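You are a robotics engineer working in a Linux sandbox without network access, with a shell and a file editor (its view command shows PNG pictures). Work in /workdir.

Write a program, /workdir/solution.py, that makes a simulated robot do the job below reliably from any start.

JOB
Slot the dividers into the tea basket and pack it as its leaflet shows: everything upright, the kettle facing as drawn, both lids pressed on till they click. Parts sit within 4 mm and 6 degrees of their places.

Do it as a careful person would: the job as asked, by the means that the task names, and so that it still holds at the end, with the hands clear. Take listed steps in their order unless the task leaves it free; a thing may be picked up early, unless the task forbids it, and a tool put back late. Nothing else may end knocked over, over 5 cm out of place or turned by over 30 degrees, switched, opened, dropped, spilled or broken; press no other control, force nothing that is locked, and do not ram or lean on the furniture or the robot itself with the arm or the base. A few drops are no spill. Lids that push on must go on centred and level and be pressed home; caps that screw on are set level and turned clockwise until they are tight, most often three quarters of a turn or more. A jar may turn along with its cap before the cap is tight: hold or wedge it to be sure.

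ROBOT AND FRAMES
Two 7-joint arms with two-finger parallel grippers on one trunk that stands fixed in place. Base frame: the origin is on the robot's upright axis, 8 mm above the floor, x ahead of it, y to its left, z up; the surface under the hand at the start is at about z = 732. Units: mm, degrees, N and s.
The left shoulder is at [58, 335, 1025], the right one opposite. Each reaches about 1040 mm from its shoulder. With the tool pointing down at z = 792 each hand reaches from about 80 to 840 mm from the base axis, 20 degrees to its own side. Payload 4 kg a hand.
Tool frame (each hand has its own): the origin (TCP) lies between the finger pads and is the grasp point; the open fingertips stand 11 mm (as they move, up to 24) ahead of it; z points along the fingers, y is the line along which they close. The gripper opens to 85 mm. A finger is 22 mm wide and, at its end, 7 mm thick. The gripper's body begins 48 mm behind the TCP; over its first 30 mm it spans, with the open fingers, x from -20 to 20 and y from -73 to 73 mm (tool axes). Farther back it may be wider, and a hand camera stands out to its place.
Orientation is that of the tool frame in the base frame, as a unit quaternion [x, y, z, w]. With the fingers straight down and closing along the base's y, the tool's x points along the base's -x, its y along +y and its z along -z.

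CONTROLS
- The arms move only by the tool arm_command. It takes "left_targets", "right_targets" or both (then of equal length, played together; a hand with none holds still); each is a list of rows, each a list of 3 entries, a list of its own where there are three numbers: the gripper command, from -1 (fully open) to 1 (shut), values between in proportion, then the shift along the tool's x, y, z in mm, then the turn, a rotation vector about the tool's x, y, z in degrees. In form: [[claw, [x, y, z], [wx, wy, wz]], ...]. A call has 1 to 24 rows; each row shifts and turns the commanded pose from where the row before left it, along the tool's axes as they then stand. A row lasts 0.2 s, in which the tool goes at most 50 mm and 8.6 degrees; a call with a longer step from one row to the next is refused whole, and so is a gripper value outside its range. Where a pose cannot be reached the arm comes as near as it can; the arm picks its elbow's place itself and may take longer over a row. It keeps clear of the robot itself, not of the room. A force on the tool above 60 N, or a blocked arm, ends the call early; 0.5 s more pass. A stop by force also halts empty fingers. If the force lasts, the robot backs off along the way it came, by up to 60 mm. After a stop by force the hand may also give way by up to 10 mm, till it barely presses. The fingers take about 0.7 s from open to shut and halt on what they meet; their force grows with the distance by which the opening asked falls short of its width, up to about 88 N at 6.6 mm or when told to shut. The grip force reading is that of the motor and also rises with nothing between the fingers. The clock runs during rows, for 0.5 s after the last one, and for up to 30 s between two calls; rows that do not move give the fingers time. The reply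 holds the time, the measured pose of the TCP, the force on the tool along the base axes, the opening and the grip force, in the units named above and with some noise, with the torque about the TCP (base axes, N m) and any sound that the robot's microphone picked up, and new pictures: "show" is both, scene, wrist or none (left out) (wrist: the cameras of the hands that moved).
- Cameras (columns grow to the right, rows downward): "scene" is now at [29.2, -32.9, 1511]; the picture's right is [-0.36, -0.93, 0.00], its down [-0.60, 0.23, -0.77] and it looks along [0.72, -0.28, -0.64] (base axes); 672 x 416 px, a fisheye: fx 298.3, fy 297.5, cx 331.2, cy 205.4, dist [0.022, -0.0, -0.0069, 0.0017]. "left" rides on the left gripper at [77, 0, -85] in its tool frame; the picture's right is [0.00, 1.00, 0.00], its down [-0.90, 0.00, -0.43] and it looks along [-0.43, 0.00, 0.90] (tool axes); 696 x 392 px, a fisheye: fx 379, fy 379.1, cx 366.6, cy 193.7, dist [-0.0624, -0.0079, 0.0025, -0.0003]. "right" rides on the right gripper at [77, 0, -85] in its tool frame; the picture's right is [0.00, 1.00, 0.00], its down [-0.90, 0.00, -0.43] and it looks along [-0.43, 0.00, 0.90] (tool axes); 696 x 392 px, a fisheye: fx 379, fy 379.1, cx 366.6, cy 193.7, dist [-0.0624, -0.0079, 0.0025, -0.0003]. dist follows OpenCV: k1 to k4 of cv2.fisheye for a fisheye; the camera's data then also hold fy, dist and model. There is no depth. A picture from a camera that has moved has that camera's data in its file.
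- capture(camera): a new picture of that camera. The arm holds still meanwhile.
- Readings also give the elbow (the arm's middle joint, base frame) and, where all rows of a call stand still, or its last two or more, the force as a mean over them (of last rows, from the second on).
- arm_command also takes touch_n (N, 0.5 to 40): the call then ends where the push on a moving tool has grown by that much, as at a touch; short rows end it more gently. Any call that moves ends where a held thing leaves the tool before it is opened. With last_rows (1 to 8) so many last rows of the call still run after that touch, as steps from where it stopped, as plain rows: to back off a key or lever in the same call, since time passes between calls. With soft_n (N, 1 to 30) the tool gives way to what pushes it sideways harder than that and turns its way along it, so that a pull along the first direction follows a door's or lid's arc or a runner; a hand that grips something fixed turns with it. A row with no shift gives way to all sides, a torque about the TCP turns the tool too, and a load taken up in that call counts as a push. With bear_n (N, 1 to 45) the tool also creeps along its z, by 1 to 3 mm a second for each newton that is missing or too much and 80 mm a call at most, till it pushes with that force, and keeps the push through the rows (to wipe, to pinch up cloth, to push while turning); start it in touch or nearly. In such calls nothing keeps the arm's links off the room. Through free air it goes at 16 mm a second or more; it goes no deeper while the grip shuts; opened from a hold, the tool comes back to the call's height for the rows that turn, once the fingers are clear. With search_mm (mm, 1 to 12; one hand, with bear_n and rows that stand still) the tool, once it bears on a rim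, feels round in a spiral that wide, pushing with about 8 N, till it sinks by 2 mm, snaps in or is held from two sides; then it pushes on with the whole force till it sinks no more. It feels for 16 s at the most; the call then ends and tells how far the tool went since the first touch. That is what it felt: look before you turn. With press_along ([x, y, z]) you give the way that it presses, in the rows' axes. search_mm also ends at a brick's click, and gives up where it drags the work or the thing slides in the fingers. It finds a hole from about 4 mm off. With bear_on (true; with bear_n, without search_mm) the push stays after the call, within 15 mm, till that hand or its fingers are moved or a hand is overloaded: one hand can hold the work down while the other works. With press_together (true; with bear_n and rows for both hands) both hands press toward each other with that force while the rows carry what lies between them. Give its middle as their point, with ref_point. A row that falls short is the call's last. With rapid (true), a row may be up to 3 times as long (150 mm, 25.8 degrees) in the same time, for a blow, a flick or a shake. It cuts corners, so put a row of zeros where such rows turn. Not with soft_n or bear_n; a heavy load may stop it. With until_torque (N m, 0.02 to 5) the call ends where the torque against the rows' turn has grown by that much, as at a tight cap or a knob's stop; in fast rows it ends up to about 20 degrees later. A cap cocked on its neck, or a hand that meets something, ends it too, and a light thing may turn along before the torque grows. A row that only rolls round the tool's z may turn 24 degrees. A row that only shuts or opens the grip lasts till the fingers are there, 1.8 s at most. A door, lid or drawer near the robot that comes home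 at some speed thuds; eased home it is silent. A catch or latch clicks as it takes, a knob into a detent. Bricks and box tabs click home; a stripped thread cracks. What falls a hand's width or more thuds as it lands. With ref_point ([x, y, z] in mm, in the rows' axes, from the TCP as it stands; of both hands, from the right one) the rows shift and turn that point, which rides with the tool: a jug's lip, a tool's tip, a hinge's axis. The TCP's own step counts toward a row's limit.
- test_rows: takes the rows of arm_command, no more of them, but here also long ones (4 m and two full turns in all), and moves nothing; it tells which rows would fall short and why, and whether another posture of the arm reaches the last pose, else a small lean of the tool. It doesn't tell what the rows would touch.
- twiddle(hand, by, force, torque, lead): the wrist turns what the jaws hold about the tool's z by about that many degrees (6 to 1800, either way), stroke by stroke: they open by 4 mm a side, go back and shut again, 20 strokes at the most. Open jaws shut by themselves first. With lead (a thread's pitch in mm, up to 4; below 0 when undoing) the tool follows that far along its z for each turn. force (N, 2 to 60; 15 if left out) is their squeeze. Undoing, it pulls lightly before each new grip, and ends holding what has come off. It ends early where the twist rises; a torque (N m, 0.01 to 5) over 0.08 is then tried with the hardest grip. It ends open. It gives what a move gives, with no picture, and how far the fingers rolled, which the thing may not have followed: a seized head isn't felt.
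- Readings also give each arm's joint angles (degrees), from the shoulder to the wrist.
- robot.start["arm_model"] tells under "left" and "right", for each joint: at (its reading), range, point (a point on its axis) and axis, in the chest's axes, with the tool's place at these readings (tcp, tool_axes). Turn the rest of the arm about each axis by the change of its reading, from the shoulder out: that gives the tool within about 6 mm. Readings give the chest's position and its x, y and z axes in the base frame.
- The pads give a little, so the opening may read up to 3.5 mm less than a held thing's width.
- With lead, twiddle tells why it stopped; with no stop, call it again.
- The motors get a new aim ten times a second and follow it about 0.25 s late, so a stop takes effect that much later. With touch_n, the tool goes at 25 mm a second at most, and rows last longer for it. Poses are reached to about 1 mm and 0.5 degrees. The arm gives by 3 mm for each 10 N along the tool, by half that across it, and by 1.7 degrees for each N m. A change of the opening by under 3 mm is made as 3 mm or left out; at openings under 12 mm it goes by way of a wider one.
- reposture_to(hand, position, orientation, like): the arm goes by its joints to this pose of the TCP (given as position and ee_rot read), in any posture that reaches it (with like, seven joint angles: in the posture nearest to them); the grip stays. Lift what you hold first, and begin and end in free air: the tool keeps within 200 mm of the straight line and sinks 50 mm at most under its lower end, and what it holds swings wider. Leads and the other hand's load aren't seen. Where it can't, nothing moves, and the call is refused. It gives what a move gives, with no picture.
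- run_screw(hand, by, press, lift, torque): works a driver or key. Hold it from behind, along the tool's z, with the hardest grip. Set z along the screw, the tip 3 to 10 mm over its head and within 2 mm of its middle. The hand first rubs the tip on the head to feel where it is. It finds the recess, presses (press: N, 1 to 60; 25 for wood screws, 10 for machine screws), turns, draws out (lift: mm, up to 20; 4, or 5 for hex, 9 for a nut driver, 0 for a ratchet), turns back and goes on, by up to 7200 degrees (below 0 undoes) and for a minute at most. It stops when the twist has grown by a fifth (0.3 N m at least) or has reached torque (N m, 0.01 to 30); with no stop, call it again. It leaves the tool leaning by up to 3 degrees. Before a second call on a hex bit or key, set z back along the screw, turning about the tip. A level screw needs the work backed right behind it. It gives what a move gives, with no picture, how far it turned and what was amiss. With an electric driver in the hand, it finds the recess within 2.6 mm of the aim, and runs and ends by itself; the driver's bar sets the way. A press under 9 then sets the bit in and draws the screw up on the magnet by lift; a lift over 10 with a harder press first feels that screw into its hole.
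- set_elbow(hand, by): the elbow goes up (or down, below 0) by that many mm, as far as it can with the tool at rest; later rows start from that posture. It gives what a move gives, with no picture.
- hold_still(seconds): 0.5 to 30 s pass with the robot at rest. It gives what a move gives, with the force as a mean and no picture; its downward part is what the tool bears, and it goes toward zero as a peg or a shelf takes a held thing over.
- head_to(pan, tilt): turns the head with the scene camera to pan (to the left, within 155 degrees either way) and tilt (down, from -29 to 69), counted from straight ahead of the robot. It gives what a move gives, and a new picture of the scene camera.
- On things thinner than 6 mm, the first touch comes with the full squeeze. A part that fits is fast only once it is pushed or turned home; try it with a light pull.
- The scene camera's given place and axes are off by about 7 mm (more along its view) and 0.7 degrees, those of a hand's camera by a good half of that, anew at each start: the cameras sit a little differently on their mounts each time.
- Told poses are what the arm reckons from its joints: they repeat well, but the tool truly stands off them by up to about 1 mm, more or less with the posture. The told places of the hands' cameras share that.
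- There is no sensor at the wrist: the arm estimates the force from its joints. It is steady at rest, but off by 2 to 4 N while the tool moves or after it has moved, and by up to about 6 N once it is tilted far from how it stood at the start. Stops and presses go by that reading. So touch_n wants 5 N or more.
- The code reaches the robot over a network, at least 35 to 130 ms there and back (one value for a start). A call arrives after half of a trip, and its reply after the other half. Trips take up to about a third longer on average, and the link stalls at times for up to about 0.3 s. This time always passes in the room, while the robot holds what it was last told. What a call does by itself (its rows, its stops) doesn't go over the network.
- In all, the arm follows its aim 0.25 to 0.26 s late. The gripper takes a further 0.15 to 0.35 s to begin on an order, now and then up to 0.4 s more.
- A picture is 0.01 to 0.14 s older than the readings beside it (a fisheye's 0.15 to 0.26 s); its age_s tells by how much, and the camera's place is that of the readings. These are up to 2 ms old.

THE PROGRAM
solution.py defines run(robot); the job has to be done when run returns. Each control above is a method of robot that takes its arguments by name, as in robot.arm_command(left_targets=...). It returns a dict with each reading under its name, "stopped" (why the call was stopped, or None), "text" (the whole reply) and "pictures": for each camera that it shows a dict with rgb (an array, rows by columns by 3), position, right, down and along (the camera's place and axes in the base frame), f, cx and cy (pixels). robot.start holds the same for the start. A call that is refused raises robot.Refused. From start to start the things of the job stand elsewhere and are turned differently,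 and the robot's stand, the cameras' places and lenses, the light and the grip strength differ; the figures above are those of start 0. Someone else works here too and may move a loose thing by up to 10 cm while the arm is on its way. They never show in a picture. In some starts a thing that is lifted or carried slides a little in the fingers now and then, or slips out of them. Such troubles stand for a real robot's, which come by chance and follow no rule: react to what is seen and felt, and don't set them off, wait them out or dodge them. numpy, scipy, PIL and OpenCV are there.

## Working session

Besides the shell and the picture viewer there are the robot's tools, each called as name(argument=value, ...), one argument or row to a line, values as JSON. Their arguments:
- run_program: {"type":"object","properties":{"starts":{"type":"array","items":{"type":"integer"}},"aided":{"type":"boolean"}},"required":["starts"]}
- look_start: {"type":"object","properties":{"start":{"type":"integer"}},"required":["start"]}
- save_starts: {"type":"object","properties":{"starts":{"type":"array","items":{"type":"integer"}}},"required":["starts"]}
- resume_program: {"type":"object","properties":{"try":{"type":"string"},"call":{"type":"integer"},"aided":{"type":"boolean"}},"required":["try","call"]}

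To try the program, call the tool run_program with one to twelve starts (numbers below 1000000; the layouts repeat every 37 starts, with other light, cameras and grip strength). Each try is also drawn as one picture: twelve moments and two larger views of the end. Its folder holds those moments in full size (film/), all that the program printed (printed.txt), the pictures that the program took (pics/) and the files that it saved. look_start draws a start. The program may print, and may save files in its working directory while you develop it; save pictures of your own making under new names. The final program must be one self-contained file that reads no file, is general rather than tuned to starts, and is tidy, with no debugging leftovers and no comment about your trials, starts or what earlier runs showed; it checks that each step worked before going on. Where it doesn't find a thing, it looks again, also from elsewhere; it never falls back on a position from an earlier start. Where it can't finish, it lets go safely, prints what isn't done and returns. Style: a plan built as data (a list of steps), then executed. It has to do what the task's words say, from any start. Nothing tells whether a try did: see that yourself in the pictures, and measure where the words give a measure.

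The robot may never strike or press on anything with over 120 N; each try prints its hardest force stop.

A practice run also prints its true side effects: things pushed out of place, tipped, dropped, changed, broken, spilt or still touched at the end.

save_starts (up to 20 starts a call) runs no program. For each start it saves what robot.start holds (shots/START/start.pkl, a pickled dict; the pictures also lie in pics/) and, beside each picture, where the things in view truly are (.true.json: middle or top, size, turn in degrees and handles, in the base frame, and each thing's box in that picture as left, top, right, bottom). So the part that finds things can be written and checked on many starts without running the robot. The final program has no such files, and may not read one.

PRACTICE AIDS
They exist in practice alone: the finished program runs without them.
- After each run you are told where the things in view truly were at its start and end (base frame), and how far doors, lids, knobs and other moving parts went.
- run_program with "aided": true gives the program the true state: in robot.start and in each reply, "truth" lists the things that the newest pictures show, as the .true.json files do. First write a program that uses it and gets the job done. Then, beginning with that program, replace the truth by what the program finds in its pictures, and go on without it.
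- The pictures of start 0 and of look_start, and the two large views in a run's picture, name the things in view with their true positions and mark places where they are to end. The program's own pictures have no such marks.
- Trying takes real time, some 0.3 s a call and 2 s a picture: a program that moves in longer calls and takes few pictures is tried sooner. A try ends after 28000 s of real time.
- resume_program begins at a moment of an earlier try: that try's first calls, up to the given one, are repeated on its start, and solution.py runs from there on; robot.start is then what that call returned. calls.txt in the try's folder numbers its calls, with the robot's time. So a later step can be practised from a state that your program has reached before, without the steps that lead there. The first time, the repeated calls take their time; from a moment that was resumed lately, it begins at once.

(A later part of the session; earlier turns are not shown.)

```bash
cd /workdir/dev/src; cat 00_head* 10_geom* 20_shape* 25_parts*
```

```text
"""Pack the tea basket as its leaflet shows.

The parts are found by fitting edge models to the hand cameras' pictures. Each part is then
moved by a planned grasp; one that has fallen over is first stood up on the board. Lengths
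are in mm, angles in degrees, and poses are 4x4 matrices in the base frame unless noted.
"""
import contextlib
import functools
import itertools
from collections import Counter, namedtuple
from dataclasses import dataclass, replace

import cv2
import numpy as np
from scipy.spatial import ConvexHull
from scipy.spatial.transform import Rotation


class Trouble(Exception):
    """A step went wrong in a way that another attempt may mend."""


class Impasse(Exception):
    """A step went wrong in a way that another attempt would make worse."""


# ---------------------------------------------------------------- poses

def shift(x=0.0, y=0.0, z=0.0):
    pose = np.eye(4)
    pose[:3, 3] = x, y, z
    return pose


def turn(x=0.0, y=0.0, z=0.0):
    """The pose that turns by this rotation vector."""
    pose = np.eye(4)
    pose[:3, :3] = cv2.Rodrigues(np.radians([x, y, z]))[0]
    return pose


def inv(pose):
    return np.linalg.inv(pose)


def apply(pose, points):
    return points @ pose[:3, :3].T + pose[:3, 3]


def swept(poses, points):
    """The points as they lie at each of the poses, all in one list."""
    poses = np.asarray(poses)
    return (points @ poses[:, :3, :3].transpose(0, 2, 1) + poses[:, None, :3, 3]).reshape(-1, 3)


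def unit(vectors):
    return vectors / (np.linalg.norm(vectors, axis=-1, keepdims=True) + 1e-12)


def rotation_vector(matrix):
    return Rotation.from_matrix(matrix[..., :3, :3]).as_rotvec(degrees=True)


def difference(a, b):
    """Distance and angle between two poses."""
    return np.linalg.norm(a[:3, 3] - b[:3, 3]), np.linalg.norm(rotation_vector(inv(a) @ b))


def heading(pose):
    return np.degrees(np.arctan2(pose[1, 0], pose[0, 0]))


def tilt(pose):
    return np.degrees(np.arccos(np.clip(pose[2, 2], -1, 1)))


def at_height(pose, z):
    return shift(z=z - pose[2, 3]) @ pose


def nudged(pose, twist, pivot):
    """The pose turned about the pivot by twist[3:] and shifted by twist[:3]."""
    return shift(*(pivot + twist[:3])) @ turn(*twist[3:]) @ shift(*-pivot) @ pose


def between(a, b, step=40.0):
    """Poses on the straight way from a (left out) to b."""
    distance, angle = difference(a, b)
    way, rotation = (b - a)[:3, 3], rotation_vector(inv(a) @ b)
    shares = np.linspace(0, 1, int(max(distance / step, angle / 4)) + 2)[1:]
    return [shift(*share * way) @ a @ turn(*share * rotation) for share in shares]


# ---------------------------------------------------------------- shapes

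Skin = namedtuple("Skin", "rings tint solid", defaults=[(0, 0, 0), True])
Body = namedtuple("Body", "shape pose")


def circle(radius, z, count=48):
    angle = np.linspace(0, 2 * np.pi, count, endpoint=False)
    return np.stack([radius * np.cos(angle), radius * np.sin(angle), np.full(count, z)], 1)


def rounded(half_x, half_y, radius, z, count=6):
    """A rectangle with round corners."""
    corners = []
    for quarter, (sx, sy) in enumerate([(1, 1), (-1, 1), (-1, -1), (1, -1)]):
        angle = (quarter + np.linspace(0, 1, count)) * np.pi / 2
        corners.append(np.stack([sx * (half_x - radius) + radius * np.cos(angle),
                                 sy * (half_y - radius) + radius * np.sin(angle), np.full(count, z)], 1))
    return np.vstack(corners)


def lathe(profile, count=48):
    return np.array([circle(radius, z, count) for radius, z in profile])


def lip(radius, z, bead):
    """A round rim."""
    return lathe([(radius + bead * np.sin(a), z - bead * np.cos(a)) for a in np.radians(np.arange(0, 361, 45))])


def squarish(profile):
    return np.array([rounded(half, half, radius, z) for half, radius, z in profile])


def box(xs, ys, zs):
    (x0, x1), (y0, y1) = sorted(xs), sorted(ys)
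    return np.array([[[x0, y0, z], [x1, y0, z], [x1, y1, z], [x0, y1, z]] for z in sorted(zs)], float)


def plate(polygon, thickness):
    """A slab in the x-z plane from an anticlockwise outline."""
    return np.array([[[x, y, z] for x, z in polygon] for y in (thickness / 2, -thickness / 2)], float)


def tube(path, radius, normal, count=16):
    """A round bar along a path that lies in the plane with this normal."""
    path = np.array(path, float)
    ways = unit(np.diff(path, axis=0))
    ways = unit(np.vstack([ways[:1], ways]) + np.vstack([ways, ways[-1:]]))
    x, y, _ = circle(radius, 0, count).T
    return np.array([p + np.outer(x, normal) + np.outer(y, np.cross(way, normal)) for p, way in zip(path, ways)])


def surface(points):
    """Points spread over the convex hull of these."""
    spread = []
    for corners in points[ConvexHull(points).simplices]:
        count = int(np.linalg.norm(corners - np.roll(corners, 1, 0), axis=1).max() / 7) + 1
        a, b = np.triu_indices(count + 1)
        spread.append(np.column_stack([a, b - a, count - b]) @ corners / count)
    points = np.vstack([points, *spread])
    return points[np.unique(np.floor(points / 7), axis=0, return_index=True)[1]]


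def planes_around(points):
    """Rows (normal, offset) of a convex solid that encloses the points."""
    normals = ConvexHull(points).equations[:, :3]
    normals = normals[np.unique(np.round(normals * 3.6) + 0.0, axis=0, return_index=True)[1]]
    normals = np.vstack([normals, np.eye(3), -np.eye(3)])
    return np.column_stack([normals, -(points @ normals.T).max(0)])


def convex_edges(skin, spacing):
    """Samples on a skin's convex edges: point, way, two face normals, length."""
    rings = skin.rings
    onward = np.roll(rings, -1, 1)
    faces = unit(np.cross(onward[1:] - rings[:-1], rings[1:] - onward[:-1]))
    ends = faces[[0, -1]]
    if skin.solid:
        ends[:] = (unit(np.cross(rings[[0, -1]], onward[[0, -1]]).sum(1)) * [[-1], [1]])[:, None]
    capped = np.concatenate([ends[:1], faces, ends[1:]])
    pairs = [(rings, rings[:-1]), (onward, rings[1:]),
             (capped[1:], np.roll(faces, 1, 1)), (capped[:-1], faces)]
    start, end, left, right = (np.vstack([a.reshape(-1, 3), b.reshape(-1, 3)]) for a, b in pairs)
    keep = np.sum(np.cross(left, right) * (end - start), 1) > 1e-6
    start, end, left, right = start[keep], end[keep], left[keep], right[keep]
    length = np.linalg.norm(end - start, axis=1)
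    count = np.ceil(length / spacing).astype(int)
    edge = np.repeat(np.arange(len(count)), count)
    share = (np.concatenate([np.arange(n) for n in count]) + 0.5) / count[edge]
    return np.column_stack([start[edge] + share[:, None] * (end - start)[edge], unit(end - start)[edge],
                            left[edge], right[edge], (length / count)[edge]])


class Shape:
    """Edges that show in pictures, and convex hulls that hide things and must not be hit.

    A skin is drawn over rings of points. A solid one is closed at both ends and has a hull;
    its tint is the way in RGB in which its colour differs from what is usually behind it.
    aside is the shape that shows instead when it is seen from the side.
    """

    def __init__(self, skins, solids=(), clear=False, spacing=3.0, aside=None):
        edges = [convex_edges(skin, spacing) for skin in skins]
        self.owners = np.repeat(np.arange(len(skins)), [len(e) for e in edges])
        self.points, self.ways, self.left, self.right, self.lengths = np.split(np.vstack(edges), [3, 6, 9, 12], 1)
        self.sharp = np.sum(self.left * self.right, 1) < 0.7
        self.tints = unit(np.array([skin.tint for skin in skins], np.float32))[self.owners]
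        self.skins, self.extras, self.clear, self.aside = skins, solids, clear, aside
        self.solids = dict([(i, skin.rings.reshape(-1, 3)) for i, skin in enumerate(skins) if skin.solid]
                           + [(i, rings.reshape(-1, 3)) for i, rings in enumerate(solids, len(skins))])
        self.hulls = {owner: planes_around(points) for owner, points in self.solids.items()}
        self.corners = np.vstack(list(self.solids.values()))
        self.middle = (self.corners.min(0) + self.corners.max(0)) / 2
        self.radius = np.linalg.norm(self.corners - self.middle, axis=1).max()

    def clouds(self):
        return {owner: surface(points) for owner, points in self.solids.items()}

    def cloud(self):
        return np.vstack(list(self.clouds.values()))

    def seen_from(self, eye):
        return self.aside if self.aside and unit(eye - self.middle)[2] < 0.55 else self

    def showing(self, eye):
        """The edge samples that show from a point in the shape's frame, and which are on an outline."""
        sight = eye - self.points
        left, right = np.sum(sight * self.left, 1) > 0, np.sum(sight * self.right, 1) > 0
        index = np.flatnonzero((left != right) | self.sharp & left)
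        if not self.clear:
            index = index[~self.hides(self.points[index], eye, -0.7, self.owners[index])]
        return index, (left != right)[index]

    def hides(self, points, eye, grow, owners=-1):
        hidden = np.zeros(len(points), bool)
        for owner, planes in self.hulls.items():
            at_point = points @ planes[:, :3].T + planes[:, 3] - grow
            at_eye = planes[:, :3] @ eye + planes[:, 3] - grow
            crossing = at_point / (at_point - at_eye + 1e-12)
            enter = np.where(at_point > 0, crossing, 0).max(1)
            leave = np.where(at_eye > 0, crossing, 1).min(1)
            hidden |= (enter < leave) & ~((at_point > 0) & (at_eye > 0)).any(1) & (owners != owner)
        return hidden

    def distance(self, points):
        """A lower bound of each point's distance from the hulls; below zero inside."""
        return np.min([(points @ planes[:, :3].T + planes[:, 3]).max(-1) for planes in self.hulls.values()], 0)


def middle(body):
    return apply(body.pose, body.shape.middle)


def heights(body):
    """The body's lowest and highest z."""
    z = apply(body.pose, body.shape.corners)[:, 2]
    return z.min(), z.max()


# ---------------------------------------------------------------- the gripper

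DOWN = turn(y=180)
CAMERA = shift(77, 0, -85) @ turn(y=-25.5)
LIGHT, DARK = (1, 1, 1), (-1, -1, -1)


def fingertip(gap):
    """How far the fingertips stand ahead of the TCP at this opening."""
    return np.sqrt(57.5 ** 2 - (gap / 2 - 5.7) ** 2) - 33


def facing(tool, point):
    """The tool's pose, turned about its camera just so far that the point is well in the picture."""
    camera = tool @ CAMERA
    sight = unit(apply(inv(camera), point))
    wanted = unit(np.r_[np.clip(sight[:2], (0.05, -0.45), (0.15, 0.45)), 1])
    return camera @ turn(*unit(np.cross(wanted, sight)) * np.degrees(np.arccos(wanted @ sight))) @ inv(CAMERA)


def finger_solids(gap):
    inner, tip = gap / 2, fingertip(gap)
    links = [(6, -80), (60 + gap / 7, -92), (60 + gap / 7, -66), (inner + 30, tip - 42),
             (inner + 12, tip - 37), (inner + 2, tip - 37)]
    finger = [box((-11, 11), (inner, inner + 7), (tip - 38, tip)),
              box((-7, 7), (inner + 7, inner + 12), (tip - 38, tip - 5)), apply(turn(z=90), plate(links, 36))]
    return [*finger, *(apply(turn(z=180), solid) for solid in finger), box((-24, 24), (-42, 42), (-105, -48))]


@functools.lru_cache(None)
def fingers(gap):
    """What of the gripper hides things from its own camera."""
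    return Shape([Skin(solid) for solid in finger_solids(gap)], spacing=50)


@functools.lru_cache(None)
def gripper(gap):
    body = [lathe([(40, -150), (40, -100)], 12), lathe([(48, -230), (48, -145)], 12),
            box((30, 78), (-48, 48), (-168, -138)), box((62, 98), (-22, 22), (-120, -81))]
    return Shape([Skin(solid) for solid in finger_solids(gap) + body], spacing=50)


def pads(gap):
    inner, tip = gap / 2 - 0.1, fingertip(gap)
    return Shape([Skin(box((-10.9, 10.9), (side * (inner + a), side * (inner + b)), (tip - 37.9, tip - 4.2)), tint)
                  for side in (1, -1) for a, b, tint in ((0, 1.5, DARK), (1.5, 6.6, (0, 0, 0)))], spacing=2)


# ---------------------------------------------------------------- the things

Grasp = namedtuple("Grasp", "pose width cost")

FLOOR = 4.0
STAND_FLOOR = 6.0
FIRM = 8
ROUND = 24


@dataclass(eq=False)
class Kind:
    name: str
    shape: Shape
    symmetry: int = 1           # turns about z that leave it alike
    squeeze: float = 0          # how far the pads are shut past its width
    top_grasps: tuple = ()
    side_grasps: tuple = ()
    rests: tuple = ()           # how it can lie when it has fallen over
    hue: tuple = None           # logarithms of its red and its blue over its green
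    hue_from: float = 0         # the height from which on it has that hue
    clarity: float = 0.65       # how well its outline usually matches a picture
    frail: bool = False         # whether a hard grip would crush it


def alike(kind):
    """The turns that leave a thing of this kind as it was."""
    return [turn(z=360 * i / kind.symmetry) for i in range(kind.symmetry)]


def grasps(points, width, yaws=(0,), pitches=(0, -15, 15, -30, 30), cost=0, pitch_cost=0.2):
    """Grasps that lay the pads on these points, the first ones preferred. Pitch 0 comes from the thing's top."""
    return [Grasp(shift(*point) @ turn(z=yaw) @ turn(y=180 + pitch) @ shift(z=10 - fingertip(width)), width,
                  cost + rank + abs(pitch) * pitch_cost)
            for rank, point in enumerate(points) for yaw in yaws for pitch in pitches]


def side_grasps(levels, width, yaws=(0,), offsets=(0,)):
    pitches = [sign * pitch for pitch in (45, 55, 35, 65, 90, 78, 102, 115, 130) for sign in (1, -1)]
    return grasps([(0, y, z) for z in levels for y in offsets], width, yaws, pitches, pitch_cost=0)


def rim_grasps(radius, z, slope, width):
    """Pinches of an open vessel's wall, on its two sides."""
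    return [Grasp(turn(z=side) @ shift(radius, 0, z) @ turn(y=-slope) @ hold.pose, width, hold.cost)
            for side in (0, 180) for hold in grasps([(0, 0, 0)], width, (90, -90))]


def divider(name, half, tint, hue, low_notches=(), high_notches=()):
    outline = [(-half, 3), (3 - half, 0)]
    for x in low_notches:
        outline += [(x - 1.8, 0), (x - 1.8, 22), (x + 1.8, 22), (x + 1.8, 0)]
    outline += [(half - 3, 0), (half, 3), (half, 43.8)]
    for x in high_notches:
        outline += [(x + 4, 43.8), (x + 1.8, 39), (x + 1.8, 22), (x - 1.8, 22), (x - 1.8, 39), (x - 4, 43.8)]
    outline += [(-half, 43.8)]
    holds = grasps([(x, 0, 32) for x in (56 - half, 40 - half, half - 56)], 3, pitches=(0, -15, 15, -30, 30, -45, 45))
    return Kind(name, Shape([Skin(plate(outline, 3.3), tint)]), 2, FIRM, holds, hue=hue, hue_from=30, clarity=0.5)


def basket_shape():
    purple = (-0.2, -0.8, 1)
    wall = np.array([rounded(139.6, 96.4, 9.7, 0), rounded(142.6, 99.4, 12.7, 0),
                     rounded(143, 100.1, 12.7, 52.2), rounded(140, 97.1, 9.7, 52.2)])
    handle = tube([(143, -56.4, 48.4), (160.1, -43.8, 52.6), (163.5, -36.8, 52.6),
                   (163.5, 36.8, 52.6), (160.1, 43.8, 52.6), (143, 56.4, 48.4)], 2.9, (0, 0, 1))
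    half = [box((140, 143), (-96, 96), (0, 52.5)), box((-139, 139), (97, 100), (0, 52.5)),
            handle[:2], handle[1:5], handle[4:]]
    return Shape([Skin(rings, purple, False) for rings in (wall, handle, apply(turn(z=180), handle))],
                 half + [apply(turn(z=180), solid) for solid in half], spacing=4)


def ribs_shape():
    """The slots that only the basket's end with the small cells has."""
    slots = [shift(68.5, 97), shift(68.5, -97) @ turn(z=180),
             shift(140, 32.7) @ turn(z=-90), shift(140, -32.7) @ turn(z=-90)]
    return Shape([Skin(apply(slot, box((2 * side, 4 * side), (-5, 0), (FLOOR, 42))))
                  for slot in slots for side in (1, -1)])


def cup_shape():
    body = lathe([(16.6, 0), (24.6, 10), (27.5, 22), (27.3, 36), (25.8, 56), (26.6, 66.1)])
    return Shape([Skin(body, LIGHT), Skin(lip(26.6, 66.1, 1.6), LIGHT)])


def glass_shape():
    body = lathe([(20.8, 0), (28.2, 84)])
    skins = [Skin(lathe([(15, 1.6), (20.8, 1.6), (28.3, 81)]), solid=False), Skin(lip(26.8, 84, 1.2), DARK, False)]
    return Shape(skins, [body], clear=True, aside=Shape([Skin(body)]))


def kettle_shape():
    body = lathe([(49.7, 0), (51.9, 30), (51.2, 55), (47.5, 80), (42.3, 103), (36.8, 121)])
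    path = [(-46.5, 107.8), (-68, 109.3), (-77.6, 107.3), (-84, 102.3), (-86, 95.3),
            (-86, 39.6), (-84, 32.6), (-77.6, 27.6), (-71, 25.6), (-57, 20.6)]
    handle = tube([(0, y, z) for y, z in path], 7.1, (1, 0, 0))
    spout = np.array([[(-0.2, 44, 88), (0.2, 44, 88), (0, 47, 88)], [(-16.2, 35, 119), (16.2, 35, 119), (0, 63.7, 119)]])
    return Shape([Skin(body), Skin(lip(36.8, 121, 1), LIGHT), Skin(handle, DARK, False), Skin(spout)],
                 [handle[:2], handle[1:5], handle[4:6], handle[5:9], handle[8:]], spacing=4)


def kettle_lid_shape():
    slate = (-1, -0.3, 0.3)
    return Shape([Skin(lathe([(38.4, 7.2), (38.4, 11.1), (17, 17.3)]), slate), Skin(lathe([(32, 0), (32, 7.2)]), slate),
                  Skin(lathe([(8, 17.3), (9.9, 27), (9.9, 31.1), (8.9, 32.1)], 24))])


def shut(vessel, lid, seat):
    """A vessel with its lid pressed on at this seat. From above it is taken by the lid."""
    skins = [*vessel.shape.skins, *(skin._replace(rings=apply(seat, skin.rings)) for skin in lid.shape.skins)]
    holds = [hold._replace(pose=seat @ spin @ hold.pose)
             for hold in lid.top_grasps for spin in alike(lid)[:lid.symmetry // vessel.symmetry]]
    return replace(vessel, name="shut " + vessel.name, shape=Shape(skins, vessel.shape.extras), squeeze=lid.squeeze,
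                   top_grasps=holds, hue=None)


BASKET = Kind("basket", basket_shape(), clarity=0.8)
RIBS = ribs_shape()
BOARD = Kind("board", Shape([Skin(box((-430, 430), (-160, 160), (-10, 0)), (1, -0.5, -0.5))], spacing=10))
TABLE = Kind("table", Shape([Skin(box((-2000, 2000), (-2000, 2000), (-100, -10)))], spacing=4000))
BASKET_FLOOR = Kind("basket floor", Shape([Skin(box((-140, 140), (-97, 97), (0, FLOOR)))], spacing=300))
SUPPORTS = (TABLE, BOARD, BASKET_FLOOR)
WALL = Kind("wall", Shape([Skin(plate([(0, -11), (1, -11), (1, -10), (0, -10)], 460), solid=False)],
                          [box((0, 300), (-1500, 1500), (-100, 1500))], clear=True, spacing=10))
LEAFLET = Kind("leaflet", Shape([Skin(apply(turn(x=-27), box((-210, 210), (0, 3), (1, 297))), LIGHT)], spacing=10))
TRUNK = Kind("robot's trunk", Shape([Skin(box((-200, 120), (-270, 270), (0, 1090)))], spacing=2000))
STAND = Kind("divider stand", Shape([Skin(box((-40, 40), (-63, 63), (0, 18)))]))
WHITE = divider("white divider", 96.2, LIGHT, (-0.05, 0))
BLUE = divider("blue divider", 96.2, (-1, 0, 1), (-0.5, 0.35), high_notches=(32.7, -32.7))
YELLOW = divider("yellow divider", 70.2, (1, 1, -1), (0.1, -0.75), low_notches=(0,))
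DIVIDERS = (WHITE, BLUE, YELLOW)
CUP = Kind("cup", cup_shape(), ROUND, 3.5, grasps([(0, 0, 58), (0, 0, 62)], 55), side_grasps((38, 46), 55),
           [turn(y=90)], (-0.1, 0.05))
GLASS = Kind("glass", glass_shape(), ROUND, 3.5, grasps([(0, 0, 72), (0, 0, 78)], 55),
             side_grasps((48, 58), 51) + grasps([(0, 0, 9)], 44, pitches=(95, -95, 115, -115), cost=4),
             [turn(y=85)], clarity=0.5)
TUB = Kind("sugar tub", Shape([Skin(squarish([(18, 6, 0), (22.2, 9.2, 1.5), (24.7, 11.4, 60.7)]), LIGHT)]), 4, 3.5,
           grasps([(0, 0, 57)], 49), side_grasps((34, 42), 47.5), [turn(y=87.7)], (-0.05, 0))
PINK_LID = Kind("pink lid", Shape([Skin(squarish([(27.7, 12.6, 0), (27.8, 12.6, 12.4)]), (1, -0.3, 0))]), 4, 4,
                grasps([(0, 0, 12.5), (0, 0, 15), (0, 0, 17)], 56), hue=(0.35, 0.2))
TISSUES = Kind("tissue pack", Shape([Skin(box((-25.6, 25.6), (-13.9, 13.9), (0, 79.5)))]), 2, 4.5,
               grasps([(0, 0, 66), (0, 0, 74)], 28) + grasps([(0, 0, 70)], 52, (90,), cost=2),
               side_grasps((44, 54), 52, (90,), (5, -5)) + side_grasps((44, 54), 28), [turn(x=90), turn(y=90)],
               (-0.8, 0.45), hue_from=62, frail=True)
KETTLE = Kind("kettle", kettle_shape(), 1, 12, rim_grasps(36, 111, 12, 5), clarity=0.55)
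KETTLE_LID = Kind("kettle lid", kettle_lid_shape(), ROUND, 6, grasps([(0, 0, 29.5)], 19), hue=(-0.15, 0.15), clarity=0.34)
TUB_SEAT, KETTLE_SEAT = shift(z=52.4), shift(z=114)
SHUT_TUB, SHUT_KETTLE = shut(TUB, PINK_LID, TUB_SEAT), shut(KETTLE, KETTLE_LID, KETTLE_SEAT)


# ---------------------------------------------------------------- the plan

@dataclass(eq=False)
class Step:
    kind: Kind
    on: Kind
    place: np.ndarray
    makes: Kind = None          # for a lid: what it forms with its vessel once it has clicked


# Places are in the frame of what carries them. The basket's x points to its end with the small cells.
PLAN = [
    Step(WHITE, BASKET, shift(-4.5, 0, FLOOR) @ turn(z=90)),
    Step(BLUE, BASKET, shift(68.5, 0, FLOOR) @ turn(z=90)),
    Step(YELLOW, BASKET, shift(68.5, 32.7, FLOOR)),
    Step(YELLOW, BASKET, shift(68.5, -32.7, FLOOR)),
    Step(CUP, BASKET, shift(32, 0, FLOOR)),
    Step(CUP, BASKET, shift(105, 0, FLOOR)),
    Step(TUB, BASKET, shift(32, -65.6, FLOOR)),
    Step(PINK_LID, TUB, TUB_SEAT, makes=SHUT_TUB),
    Step(SHUT_TUB, BASKET, shift(32, -65.6, FLOOR)),
    Step(TISSUES, BASKET, shift(105, -65.6, FLOOR)),
    Step(GLASS, BASKET, shift(32, 65.6, FLOOR)),
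    Step(GLASS, BASKET, shift(105, 65.6, FLOOR)),
    Step(KETTLE, BASKET, shift(-73, 15, FLOOR)),
    Step(KETTLE_LID, KETTLE, KETTLE_SEAT, makes=SHUT_KETTLE),
    Step(SHUT_KETTLE, BASKET, shift(-73, 15, FLOOR)),
]
PACKED = list(dict.fromkeys(step.kind for step in PLAN))
```

```bash
cd /workdir/dev/src; cat 30_vision* 40_arm* 42_room*
```

```text
# ---------------------------------------------------------------- pictures

Edges = namedtuple("Edges", "points pixels slopes normals gains weights tints")


class View:
    """A fisheye picture with its camera.

    mount is that camera's error, as far as it is known; screens are bodies that stood before it.
    """

    def __init__(self, picture, mount, screens=()):
        self.told = shift(*picture["position"])
        axes = np.column_stack([picture["right"], picture["down"], picture["along"]])
        self.told[:3, :3] = Rotation.from_matrix(axes).as_matrix()
        self.mount, self.screens = mount, list(screens)
        self.focal = np.array([picture["f"], picture["fy"]])
        self.centre = np.array([picture["cx"], picture["cy"]])
        self.lens = np.r_[picture["dist"][::-1], 1]
        self.rgb = cv2.GaussianBlur(picture["rgb"].astype(np.float32), (0, 0), 0.8)
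        self.slopes = [cv2.Scharr(self.rgb, cv2.CV_32F, dx, 1 - dx) / 32 for dx in (1, 0)]
        self.grain = max(np.median(np.linalg.norm(self.slopes[0], axis=2)), 0.5)
        self.responses, self.known = {}, None

    @property
    def pose(self):
        return self.told @ self.mount

    def project(self, points):
        pose = self.pose
        local = (points - pose[:3, 3]) @ pose[:3, :3]
        radius = np.hypot(local[..., 0], local[..., 1]) + 1e-9
        angle = np.minimum(np.arctan2(radius, local[..., 2]), 1.5)
        scale = angle * np.polyval(self.lens, angle ** 2) / radius
        return self.centre + self.focal * local[..., :2] * scale[..., None]

    def covers(self, pixels, border=3):
        size = np.array(self.rgb.shape[1::-1])
        inside = ((pixels > border) & (pixels < size - 1 - border)).all(-1)
        return inside & (np.linalg.norm((pixels - self.centre) / self.focal, axis=-1) < 0.93)

    def sees(self, points, others):
        """Which points lie in the picture with none of the others in front of them."""
        seen = self.covers(self.project(points))
        eye = self.pose[:3, 3]
        sights = unit(points - eye)
        for other in others:
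            to_middle = middle(other) - eye
            off_line = to_middle @ to_middle - (sights @ to_middle) ** 2
            near = np.flatnonzero(seen & (off_line < (other.shape.radius + 3) ** 2))
            if len(near):
                back = inv(other.pose)
                seen[near] = ~other.shape.hides(apply(back, points[near]), apply(back, eye), 1.5)
        return seen

    def edges_of(self, body, others=(), most=1000):
        """The body's visible edge samples, with normals that point out of it."""
        pose = body.pose
        eye = apply(inv(pose), self.pose[:3, 3])
        shape = body.shape.seen_from(eye)
        index, outline = shape.showing(eye)
        stride = len(index) // most + 1
        index, outline = index[::stride], outline[::stride]
        points = apply(pose, shape.points[index])
        seen = self.sees(points, others)
        index, outline, points = index[seen], outline[seen], points[seen]
        pixels, *moved = self.project(points + 0.1 * np.eye(4, 3, -1)[:, None])
        slopes = (np.stack(moved, 2) - pixels[..., None]) / 0.1
        way = (slopes @ (shape.ways[index] @ pose[:3, :3].T)[..., None])[..., 0]
        normals = unit(way[:, ::-1] * [1, -1])
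        gains = (normals[:, None] @ slopes)[:, 0]
        outward = np.sign(np.sum(gains * ((shape.left[index] + shape.right[index]) @ pose[:3, :3].T), 1))[:, None]
        weights = stride * shape.lengths[index, 0] * np.linalg.norm(way, axis=1) / np.where(outline, 6, 12)
        return Edges(points, pixels, slopes, normals * outward, gains * outward, weights,
                     shape.tints[index] * outline[:, None])

    def contrast(self, dx, dy, nx, ny, tints):
        """The colour's slope along a normal, and how much that looks like the edge of a thing with this tint."""
        change = nx * dx + ny * dy
        across = np.sqrt(dot(change, change)) + 1e-6
        aligned = (across ** 2 / (dot(dx, dx) + dot(dy, dy) + 1e-6)) ** 4
        tinted = np.clip(1 - 5 * dot(change, tints) / across, 0.3, 1)
        return across, np.clip((across - 1.5 * self.grain) / (across + 2.5 * self.grain), 0, 1) * aligned * tinted

    def peaks(self, edges, reach, count=5):
        """Offsets and strengths of the picture's edges across each sample."""
        steps = np.arange(-np.ceil(reach) - 1, np.ceil(reach) + 1.1, 0.75)
        line = edges.pixels[:, None] + steps[:, None] * edges.normals[:, None]
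        across, strength = self.contrast(*(sample(slope, line) for slope in self.slopes),
                                         *edges.normals.T.astype(np.float32)[..., None, None], edges.tints[:, None])
        before, here, after = across[:, :-2], across[:, 1:-1], across[:, 2:]
        strength = strength[:, 1:-1] * ((here > before) & (here >= after) & self.covers(line[:, 1:-1], 2))
        offset = steps[1:-1] + 0.375 * np.clip((after - before) / (2 * here - before - after + 1e-6), -1, 1)
        best = np.argsort(-strength + 1e-3 * np.abs(offset), 1)[:, :count]
        return np.take_along_axis(offset, best, 1), np.take_along_axis(strength, best, 1)

    def response(self, tint):
        """For 16 normals, half-size maps of clean edges nearby that suit the tint."""
        if tint not in self.responses:
            dx, dy = (slope[::2, ::2].copy() for slope in self.slopes)
            maps = [self.contrast(dx, dy, float(np.cos(a)), float(np.sin(a)), np.float32(tint))[1]
                    for a in np.arange(16) * np.pi / 8]
            maps = np.array([cv2.GaussianBlur(cv2.dilate(m, None), (0, 0), 0.7) for m in maps])
            crossing = np.maximum(np.roll(maps, 4, 0), np.roll(maps, -4, 0))
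            self.responses[tint] = (100 * (maps - 0.4 * crossing)).astype(np.int8)
        return self.responses[tint]

    def blot_out(self, bodies):
        """Mark the half-size pixels that these bodies and the screens account for."""
        grid = 2 * np.indices(self.rgb[::2, ::2, 0].shape)[::-1].transpose(1, 2, 0)
        known = np.uint8(~self.covers(grid))
        for body in [*self.screens, *bodies]:
            for cloud in body.shape.clouds.values():
                outline = cv2.convexHull(np.int32(self.project(apply(body.pose, cloud)) / 2 + 0.5))
                cv2.fillConvexPoly(known, outline, 1)
        self.known = cv2.dilate(known, None, iterations=2) > 0


def dot(a, b):
    return np.einsum("...i,...i", a, b)


def sample(image, pixels):
    return cv2.remap(image, pixels.astype(np.float32), None, cv2.INTER_LINEAR)


# ---------------------------------------------------------------- fitting

Clues = namedtuple("Clues", "jacobian offsets strengths weights scales")


def scan(body, views, reach):
    """Shift a body level by up to reach to where edges not yet accounted for match it best: score and pose."""
    steps = np.arange(-reach, reach + 1, 4, dtype=np.float32)
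    shifts = np.stack(np.meshgrid(steps, steps)).reshape(2, -1)
    total, weight = np.zeros(shifts.shape[1]), 20
    for view in views:
        if not view.covers(view.project(middle(body)), -30):
            continue
        edges = view.edges_of(body, most=70)
        pixels = edges.pixels[..., None].astype(np.float32) + edges.slopes[..., :2].astype(np.float32) @ shifts
        rows, columns = view.known.shape
        x, y = (np.clip((pixels[:, i] / 2 + 0.5).astype(np.int32), 0, n - 1) for i, n in enumerate((columns, rows)))
        at = y * columns + x
        way = np.int32(np.round(np.arctan2(*edges.normals.T[::-1]) * 8 / np.pi)) % 16
        found = np.empty(at.shape, np.int8)
        for tint in set(map(tuple, edges.tints)):
            these = (edges.tints == tint).all(1)
            found[these] = view.response(tint).take(at[these] + way[these, None] * rows * columns)
        total += edges.weights @ np.where(view.known.take(at), 0.15, found / 100)
        weight += edges.weights.sum()
    return total.max() / weight, shift(*shifts[:, total.argmax()]) @ body.pose


def gather(body, view, reach, others):
    """Edges near a body's outline, and how the outline moves with the body and with the camera."""
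    edges = view.edges_of(body, others)
    points, gains = edges.points, edges.gains
    if len(points) < 3:
        return None
    scales = np.linalg.norm(gains, axis=1)
    offsets, strengths = view.peaks(edges, max(reach * np.median(scales), 3))
    axes, eye = view.pose[:3, :3], view.pose[:3, 3]
    jacobian = np.hstack([gains, np.radians(np.cross(points - middle(body), gains)),
                          -gains @ axes, -np.radians(np.cross(points - eye, gains)) @ axes])
    return Clues(jacobian, offsets, strengths, edges.weights, scales)


def joined(clues):
    clues = [c for c in clues if c is not None]
    return Clues(*(np.concatenate(column) for column in zip(*clues))) if clues else None


def agreement(clues, changes, blur):
    """For each change of the unknowns: how well each sample meets an edge, and how far off that is."""
    width = np.hypot(blur * clues.scales, 0.8).astype(np.float32)
    misses = clues.offsets.astype(np.float32) - (changes @ clues.jacobian.T).astype(np.float32)[..., None]
    merits = clues.strengths.astype(np.float32) * np.exp(-0.5 * (misses / width[:, None]) ** 2)
    best = merits.argmax(2)[..., None]
    return np.take_along_axis(merits, best, 2)[..., 0], np.take_along_axis(misses, best, 2)[..., 0], width


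def solve(clues, spread, reach, tries, known):
    """The change of the unknowns that lays the outlines on edges.

    spread is each unknown's likely size, and known the change that it has had already.
    """
    changes = np.random.default_rng(0).normal(size=(tries, len(spread))) * spread * 0.7
    changes[0] = 0
    for blur in np.geomspace(reach / 3, min(reach / 3, 0.15), 5):
        for _ in range(2):
            merits, misses, width = agreement(clues, changes, blur)
            pull = (merits * clues.weights / width ** 2)[:, None] * clues.jacobian.T
            gram = pull @ clues.jacobian + np.diag(spread ** -2.0)
            push = pull @ misses[..., None] - ((changes + known) / spread ** 2)[..., None]
            changes = changes + np.linalg.solve(gram, push)[..., 0]
        merit = agreement(clues, changes, blur)[0] @ clues.weights - 0.5 * np.sum(((changes + known) / spread) ** 2, 1)
        changes = changes[np.argsort(-merit)[:max(len(changes) // 2, 1)]]
    return changes[0]


def match(body, views, others=()):
    """The share of the body's visible outline that lies on edges."""
    clues = joined(gather(body, view, 1.5, [*view.screens, *others]) for view in views)
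    if clues is None:
        return 0.0
    return agreement(clues, np.zeros((1, 12)), 0.3)[0][0] @ clues.weights / (clues.weights.sum() + 3)


def exposure(body, views, others):
    """How much of the body's outline the pictures would show."""
    return sum(view.edges_of(body, [*view.screens, *others]).weights.sum() for view in views)


def colours(points, views, others):
    """What the three nearest views show at these points."""
    views = sorted(views, key=lambda view: np.linalg.norm(view.pose[:3, 3] - points[0]))
    seen = [(view, points[view.sees(points, [*view.screens, *others])]) for view in views]
    found = [sample(view.rgb, view.project(at)[None])[0] for view, at in seen if len(at) > len(points) / 4]
    return np.vstack([np.empty((0, 3)), *found[:3]]) + 4


def hue(body, lowest, views, others):
    """Logarithms of the red and the blue over the green of a body, from a height on it upward."""
    points = body.shape.cloud[body.shape.cloud[:, 2] >= lowest]
    rgb = colours(apply(body.pose, 0.8 * points + 0.2 * points.mean(0)), views, others)
    return np.median(np.log(rgb[:, ::2] / rgb[:, 1:2]), 0) if len(rgb) else np.full(2, np.inf)


def fit(body, views, spread, others=(), axes=np.eye(4), reaches=(8, 3, 1.5)):
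    """Fit a body to pictures; returns its match and pose.

    spread holds the likely shifts and turns along and about the axes.
    """
    free = np.flatnonzero(spread)
    basis = np.kron(np.eye(2), axes[:3, :3])[:, free]
    spread, known, tries = np.array(spread, float)[free], np.zeros(len(free)), 24
    for reach in reaches:
        clues = joined(gather(body, view, reach, [*view.screens, *others]) for view in views)
        if clues is None:
            break
        clues = clues._replace(jacobian=clues.jacobian[:, :6] @ basis)
        change = solve(clues, spread, reach, tries if reach > 2 else 1, known)
        known, tries = known + change, max(tries // 4, 1)
        body = Body(body.shape, nudged(body.pose, basis @ change, middle(body)))
    return match(body, views, others), body.pose


def calibrate(mount, body, views, others):
    """Correct a hand camera's mount, which the views share, by a body that they show and by the pads.

    Returns the body's pose.
    """
    spread, known = np.array([12, 12, 8, 1e-3, 1e-3, 2, 4, 4, 4, 0.5, 0.5, 0.5]), np.zeros(12)
    only_camera = np.repeat([0, 1], 6)
    for reach, tries, shown in ((12, 48, ()), (4, 6, ()), (14, 32, views), (6, 8, views), (3, 1, views), (1.5, 1, views)):
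        own = joined(gather(Body(pads(view.gap), view.screens[0].pose), view, reach, ()) for view in views)
        clues = joined([own._replace(jacobian=own.jacobian * only_camera),
                        *(gather(body, view, reach, [*view.screens, *others]) for view in shown)])
        change = solve(clues, spread, reach, tries, known)
        known += change
        body = Body(body.shape, nudged(body.pose, change[:6], middle(body)))
        mount[:] = mount @ shift(*change[6:9]) @ turn(*change[9:])
    return body.pose


# ---------------------------------------------------------------- kinematics

class Arm:
    """One arm's kinematics, for batches of postures."""

    def __init__(self, model, chest):
        self.zero = np.array(model["at"])
        self.limits = np.array(model["range"])
        self.axes = unit(np.array(model["axis"]) @ chest[:3, :3].T)
        self.points = apply(chest, np.array(model["point"]))
        tool = shift(*model["tcp"])
        tool[:3, :3] = Rotation.from_matrix(np.transpose(model["tool_axes"])).as_matrix()
        self.tool = chest @ tool
        self.cross = np.array([np.cross(np.eye(3), axis) for axis in self.axes])
        tool, points, axes = (a[0] for a in self.forward(np.zeros((1, 7))))
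        self.signs = np.sign(axes[np.arange(7), [2, 1, 2, 1, 2, 1, 2]])
        self.upright = tool[:3, :3]
        self.shoulder = points[1]
        self.upper, self.fore, self.hand = np.diff([*points[1::2, 2], tool[2, 3]])

    def forward(self, angles):
        """The tool's pose, and a point and the direction of each joint's axis."""
        change = np.radians(angles - self.zero)[..., None, None]
        turns = np.eye(3) + np.sin(change) * self.cross + (1 - np.cos(change)) * (self.cross @ self.cross)
        pose = np.tile(np.eye(4), (len(angles), 1, 1))
        points, axes = np.empty((2, len(angles), 7, 3))
        for j, (point, axis) in enumerate(zip(self.points, self.axes)):
            points[:, j] = pose[:, :3, :3] @ point + pose[:, :3, 3]
            axes[:, j] = pose[:, :3, :3] @ axis
            pose[:, :3, :3] = pose[:, :3, :3] @ turns[:, j]
            pose[:, :3, 3] = points[:, j] - pose[:, :3, :3] @ point
        return pose @ self.tool, points, axes

    def approach(self, angles, goal, rounds=2):
        """Postures that reach the goal by the least joint motion, and their misses."""
        for _ in range(rounds):
            tool, points, axes = self.forward(angles)
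            error = np.hstack([(goal[:3, 3] - tool[:, :3, 3]) / 500,
                               np.radians(rotation_vector(goal @ inv(tool)))])
            jacobian = np.concatenate([np.cross(axes, tool[:, None, :3, 3] - points) / 500, axes], 2)
            gram = jacobian.transpose(0, 2, 1) @ jacobian + 1e-4 * np.eye(6)
            step = (jacobian @ np.linalg.solve(gram, error[..., None]))[..., 0]
            angles = angles + np.degrees(np.clip(step, -0.5, 0.5))
        return angles, 500 * np.linalg.norm(error, axis=1)

    def postures(self, goal, swivels=(0, -12, 12, -25, 25, -40, 40, -56, 56, -72, 72, -88, 88)):
        """Postures for a pose, with the elbow swung by these angles from its highest place."""
        reach = goal[:3, 3] - self.hand * goal[:3, 2] - self.shoulder
        length = np.linalg.norm(reach)
        if not abs(self.upper - self.fore) < length < self.upper + self.fore:
            return np.empty((0, 7))
        along = reach / length
        side = unit(np.cross([0, 0, 1], along))
        swivel = np.radians(swivels)[:, None]
        out = np.cos(swivel) * np.cross(along, side) + np.sin(swivel) * side
        ahead = (self.upper ** 2 - self.fore ** 2 + length ** 2) / (2 * length)
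        upper = unit(ahead * along + np.sqrt(self.upper ** 2 - ahead ** 2) * out)
        fore = unit(reach - self.upper * upper)
        hinge = np.cross(out, along)
        shoulder = euler(np.stack([np.cross(hinge, upper), hinge, upper], 2))
        backward = np.abs(shoulder[:, 2]) > 100
        shoulder[backward] = (shoulder[backward] * [1, -1, 1] + [0, 180, 0]) % 360 - 180
        elbow = np.degrees(np.arccos(np.sum(upper * fore, 1)))[:, None]
        wrist = euler(np.stack([np.cross(hinge, fore), hinge, fore], 1) @ goal[:3, :3] @ self.upright.T)
        angles, miss = self.approach(np.hstack([shoulder, elbow, wrist]) * self.signs, goal, 4)
        return angles[miss < 2]

    def track(self, stops):
        """Postures on the straight way through the stops, with the tool at most half a row apart."""
        share = np.linspace(0, 1, 30)[:, None]
        dense = np.vstack([a + share * (b - a) for a, b in zip(stops, stops[1:])])
        tools = self.forward(dense)[0]
        steps = inv(tools[:-1]) @ tools[1:]
        rows = np.maximum(np.linalg.norm(steps[:, :3, 3], axis=1) / 42, np.linalg.norm(rotation_vector(steps), axis=1) / 7.5)
        rows = np.r_[0, np.cumsum(rows + 1e-9)]
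        even = np.linspace(0, rows[-1], 2 * int(rows[-1]) + 3)
        return np.column_stack([np.interp(even, rows, joint) for joint in dense.T])

    def skeleton(self, angles):
        """Points along the arm from the elbow to the gripper."""
        tool, points, _ = self.forward(angles)
        elbow, wrist, tip = points[:, 3], points[:, 5], tool[:, :3, 3]
        return np.stack([elbow, (elbow + wrist) / 2, wrist, (2 * wrist + tip) / 3, (wrist + 2 * tip) / 3], 1)

    def slack(self, angles):
        """Degrees that remain before a joint enters its margin, or the elbow or the wrist comes too near straight."""
        margin = np.array([15, 10, 20, 4, 45, 4, 14])
        room = np.minimum(angles - self.limits[:, 0], self.limits[:, 1] - angles) - margin
        return np.minimum(room.min(-1), angles[..., [3, 5]].min(-1) - 16)


def euler(matrices):
    """Z-Y-Z angles, the middle one positive."""
    m = matrices
    return np.degrees(np.stack([np.arctan2(m[:, 1, 2], m[:, 0, 2]), np.arccos(np.clip(m[:, 2, 2], -1, 1)),
                                np.arctan2(m[:, 2, 1], -m[:, 2, 0])], 1))


# ---------------------------------------------------------------- the room

FAR = 25.0
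CLOSEST_WALL = shift(y=-510, z=750) @ turn(z=-90)


class Part:
    """A thing in the room, found at origin. It rides with its carrier, if it has one."""

    def __init__(self, kind, pose, carrier=None):
        self.kind, self.shape, self.origin = kind, kind.shape, pose
        self.set(pose, carrier)

    def set(self, pose, carrier=None):
        self.carrier = carrier
        self.local = pose if carrier is None else inv(carrier.pose) @ pose

    @property
    def pose(self):
        return self.local if self.carrier is None else self.carrier.pose @ self.local

    @property
    def fallen(self):
        return tilt(self.pose) > 35


class Room:
    """What is known to be where, and how many parts of each kind there should be."""

    def __init__(self):
        self.parts, self.hands = [Part(TRUNK, np.eye(4)), Part(WALL, CLOSEST_WALL)], []
        self.expected = Counter(step.kind for step in PLAN) - Counter(step.makes for step in PLAN)

    def add(self, kind, pose, carrier=None):
        self.parts.append(Part(kind, pose, carrier))
        return self.parts[-1]

    def of(self, *kinds):
        return [part for part in self.parts if part.kind in kinds]

    def one(self, kind):
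        if not self.of(kind):
            raise Trouble(f"the {kind.name} is not to be seen")
        return self.of(kind)[0]

    def missing(self):
        return [kind for kind in PACKED if len(self.of(kind)) < self.expected[kind]]

    def join(self, step):
        """From now on treat this step's lid and its vessel as one part."""
        vessel = self.one(step.on)
        self.parts = [part for part in self.parts if part.kind not in (step.kind, step.on)]
        self.expected.update({step.kind: -1, step.on: -1, step.makes: 1})
        return self.add(step.makes, vessel.pose, vessel.carrier)

    def screening(self, *left_out):
        """The things at rest that may hide others."""
        left_out = [*left_out, *self.of(*SUPPORTS, WALL, TRUNK)]
        return [part for part in self.parts if part not in left_out and part.carrier not in self.hands]

    def skyline(self, start, end):
        """The top of the loose things that stand, or may have been moved, under the way between two points."""
        way = np.linspace(start[:2], end[:2], 20)
        loose = [part for part in self.screening() if part.kind in (BASKET, *PACKED) and part.carrier is None]
        return max((heights(part)[1] for part in loose
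                    if np.linalg.norm(way - middle(part)[:2], axis=1).min() < part.shape.radius + 150), default=0)

    def ground(self, point):
        """The height of the surface under a point."""
        below = [part for part in self.of(*SUPPORTS)
                 if (np.abs(apply(inv(part.pose), point)[:2]) < part.shape.corners.max(0)[:2]).all()]
        return max(heights(part)[1] for part in below)

    def gaps(self, points, left_out=()):
        """The distance of a set of points from each thing, up to FAR."""
        gaps, low, high = np.full(len(self.parts), FAR), points.min(0), points.max(0)
        for i, part in enumerate(self.parts):
            corners = apply(part.pose, part.shape.corners)
            start, end = corners.min(0) - FAR, corners.max(0) + FAR
            if part not in left_out and (start < high).all() and (end > low).all():
                near = points[points[:, 2] < end[2]]
                near = near[((near > start) & (near < end)).all(1)]
                gaps[i] = part.shape.distance(apply(inv(part.pose), near)).min(initial=FAR)
        return gaps

    def arm_room(self, hand, angles):
        """How far each posture keeps the arm off the wall, the leaflet, the trunk and the other, parked arm."""
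        points = hand.arm.skeleton(angles)
        room = np.linalg.norm(points[:, :, None] - hand.other.at_rest, axis=3).min((1, 2)) - 170
        for part in self.of(WALL, LEAFLET, TRUNK):
            distances = part.shape.distance(apply(inv(part.pose), points[:, :4]))
            room = np.minimum(room, (distances - [90, 60, 68, 50]).min(1))
        return room
```

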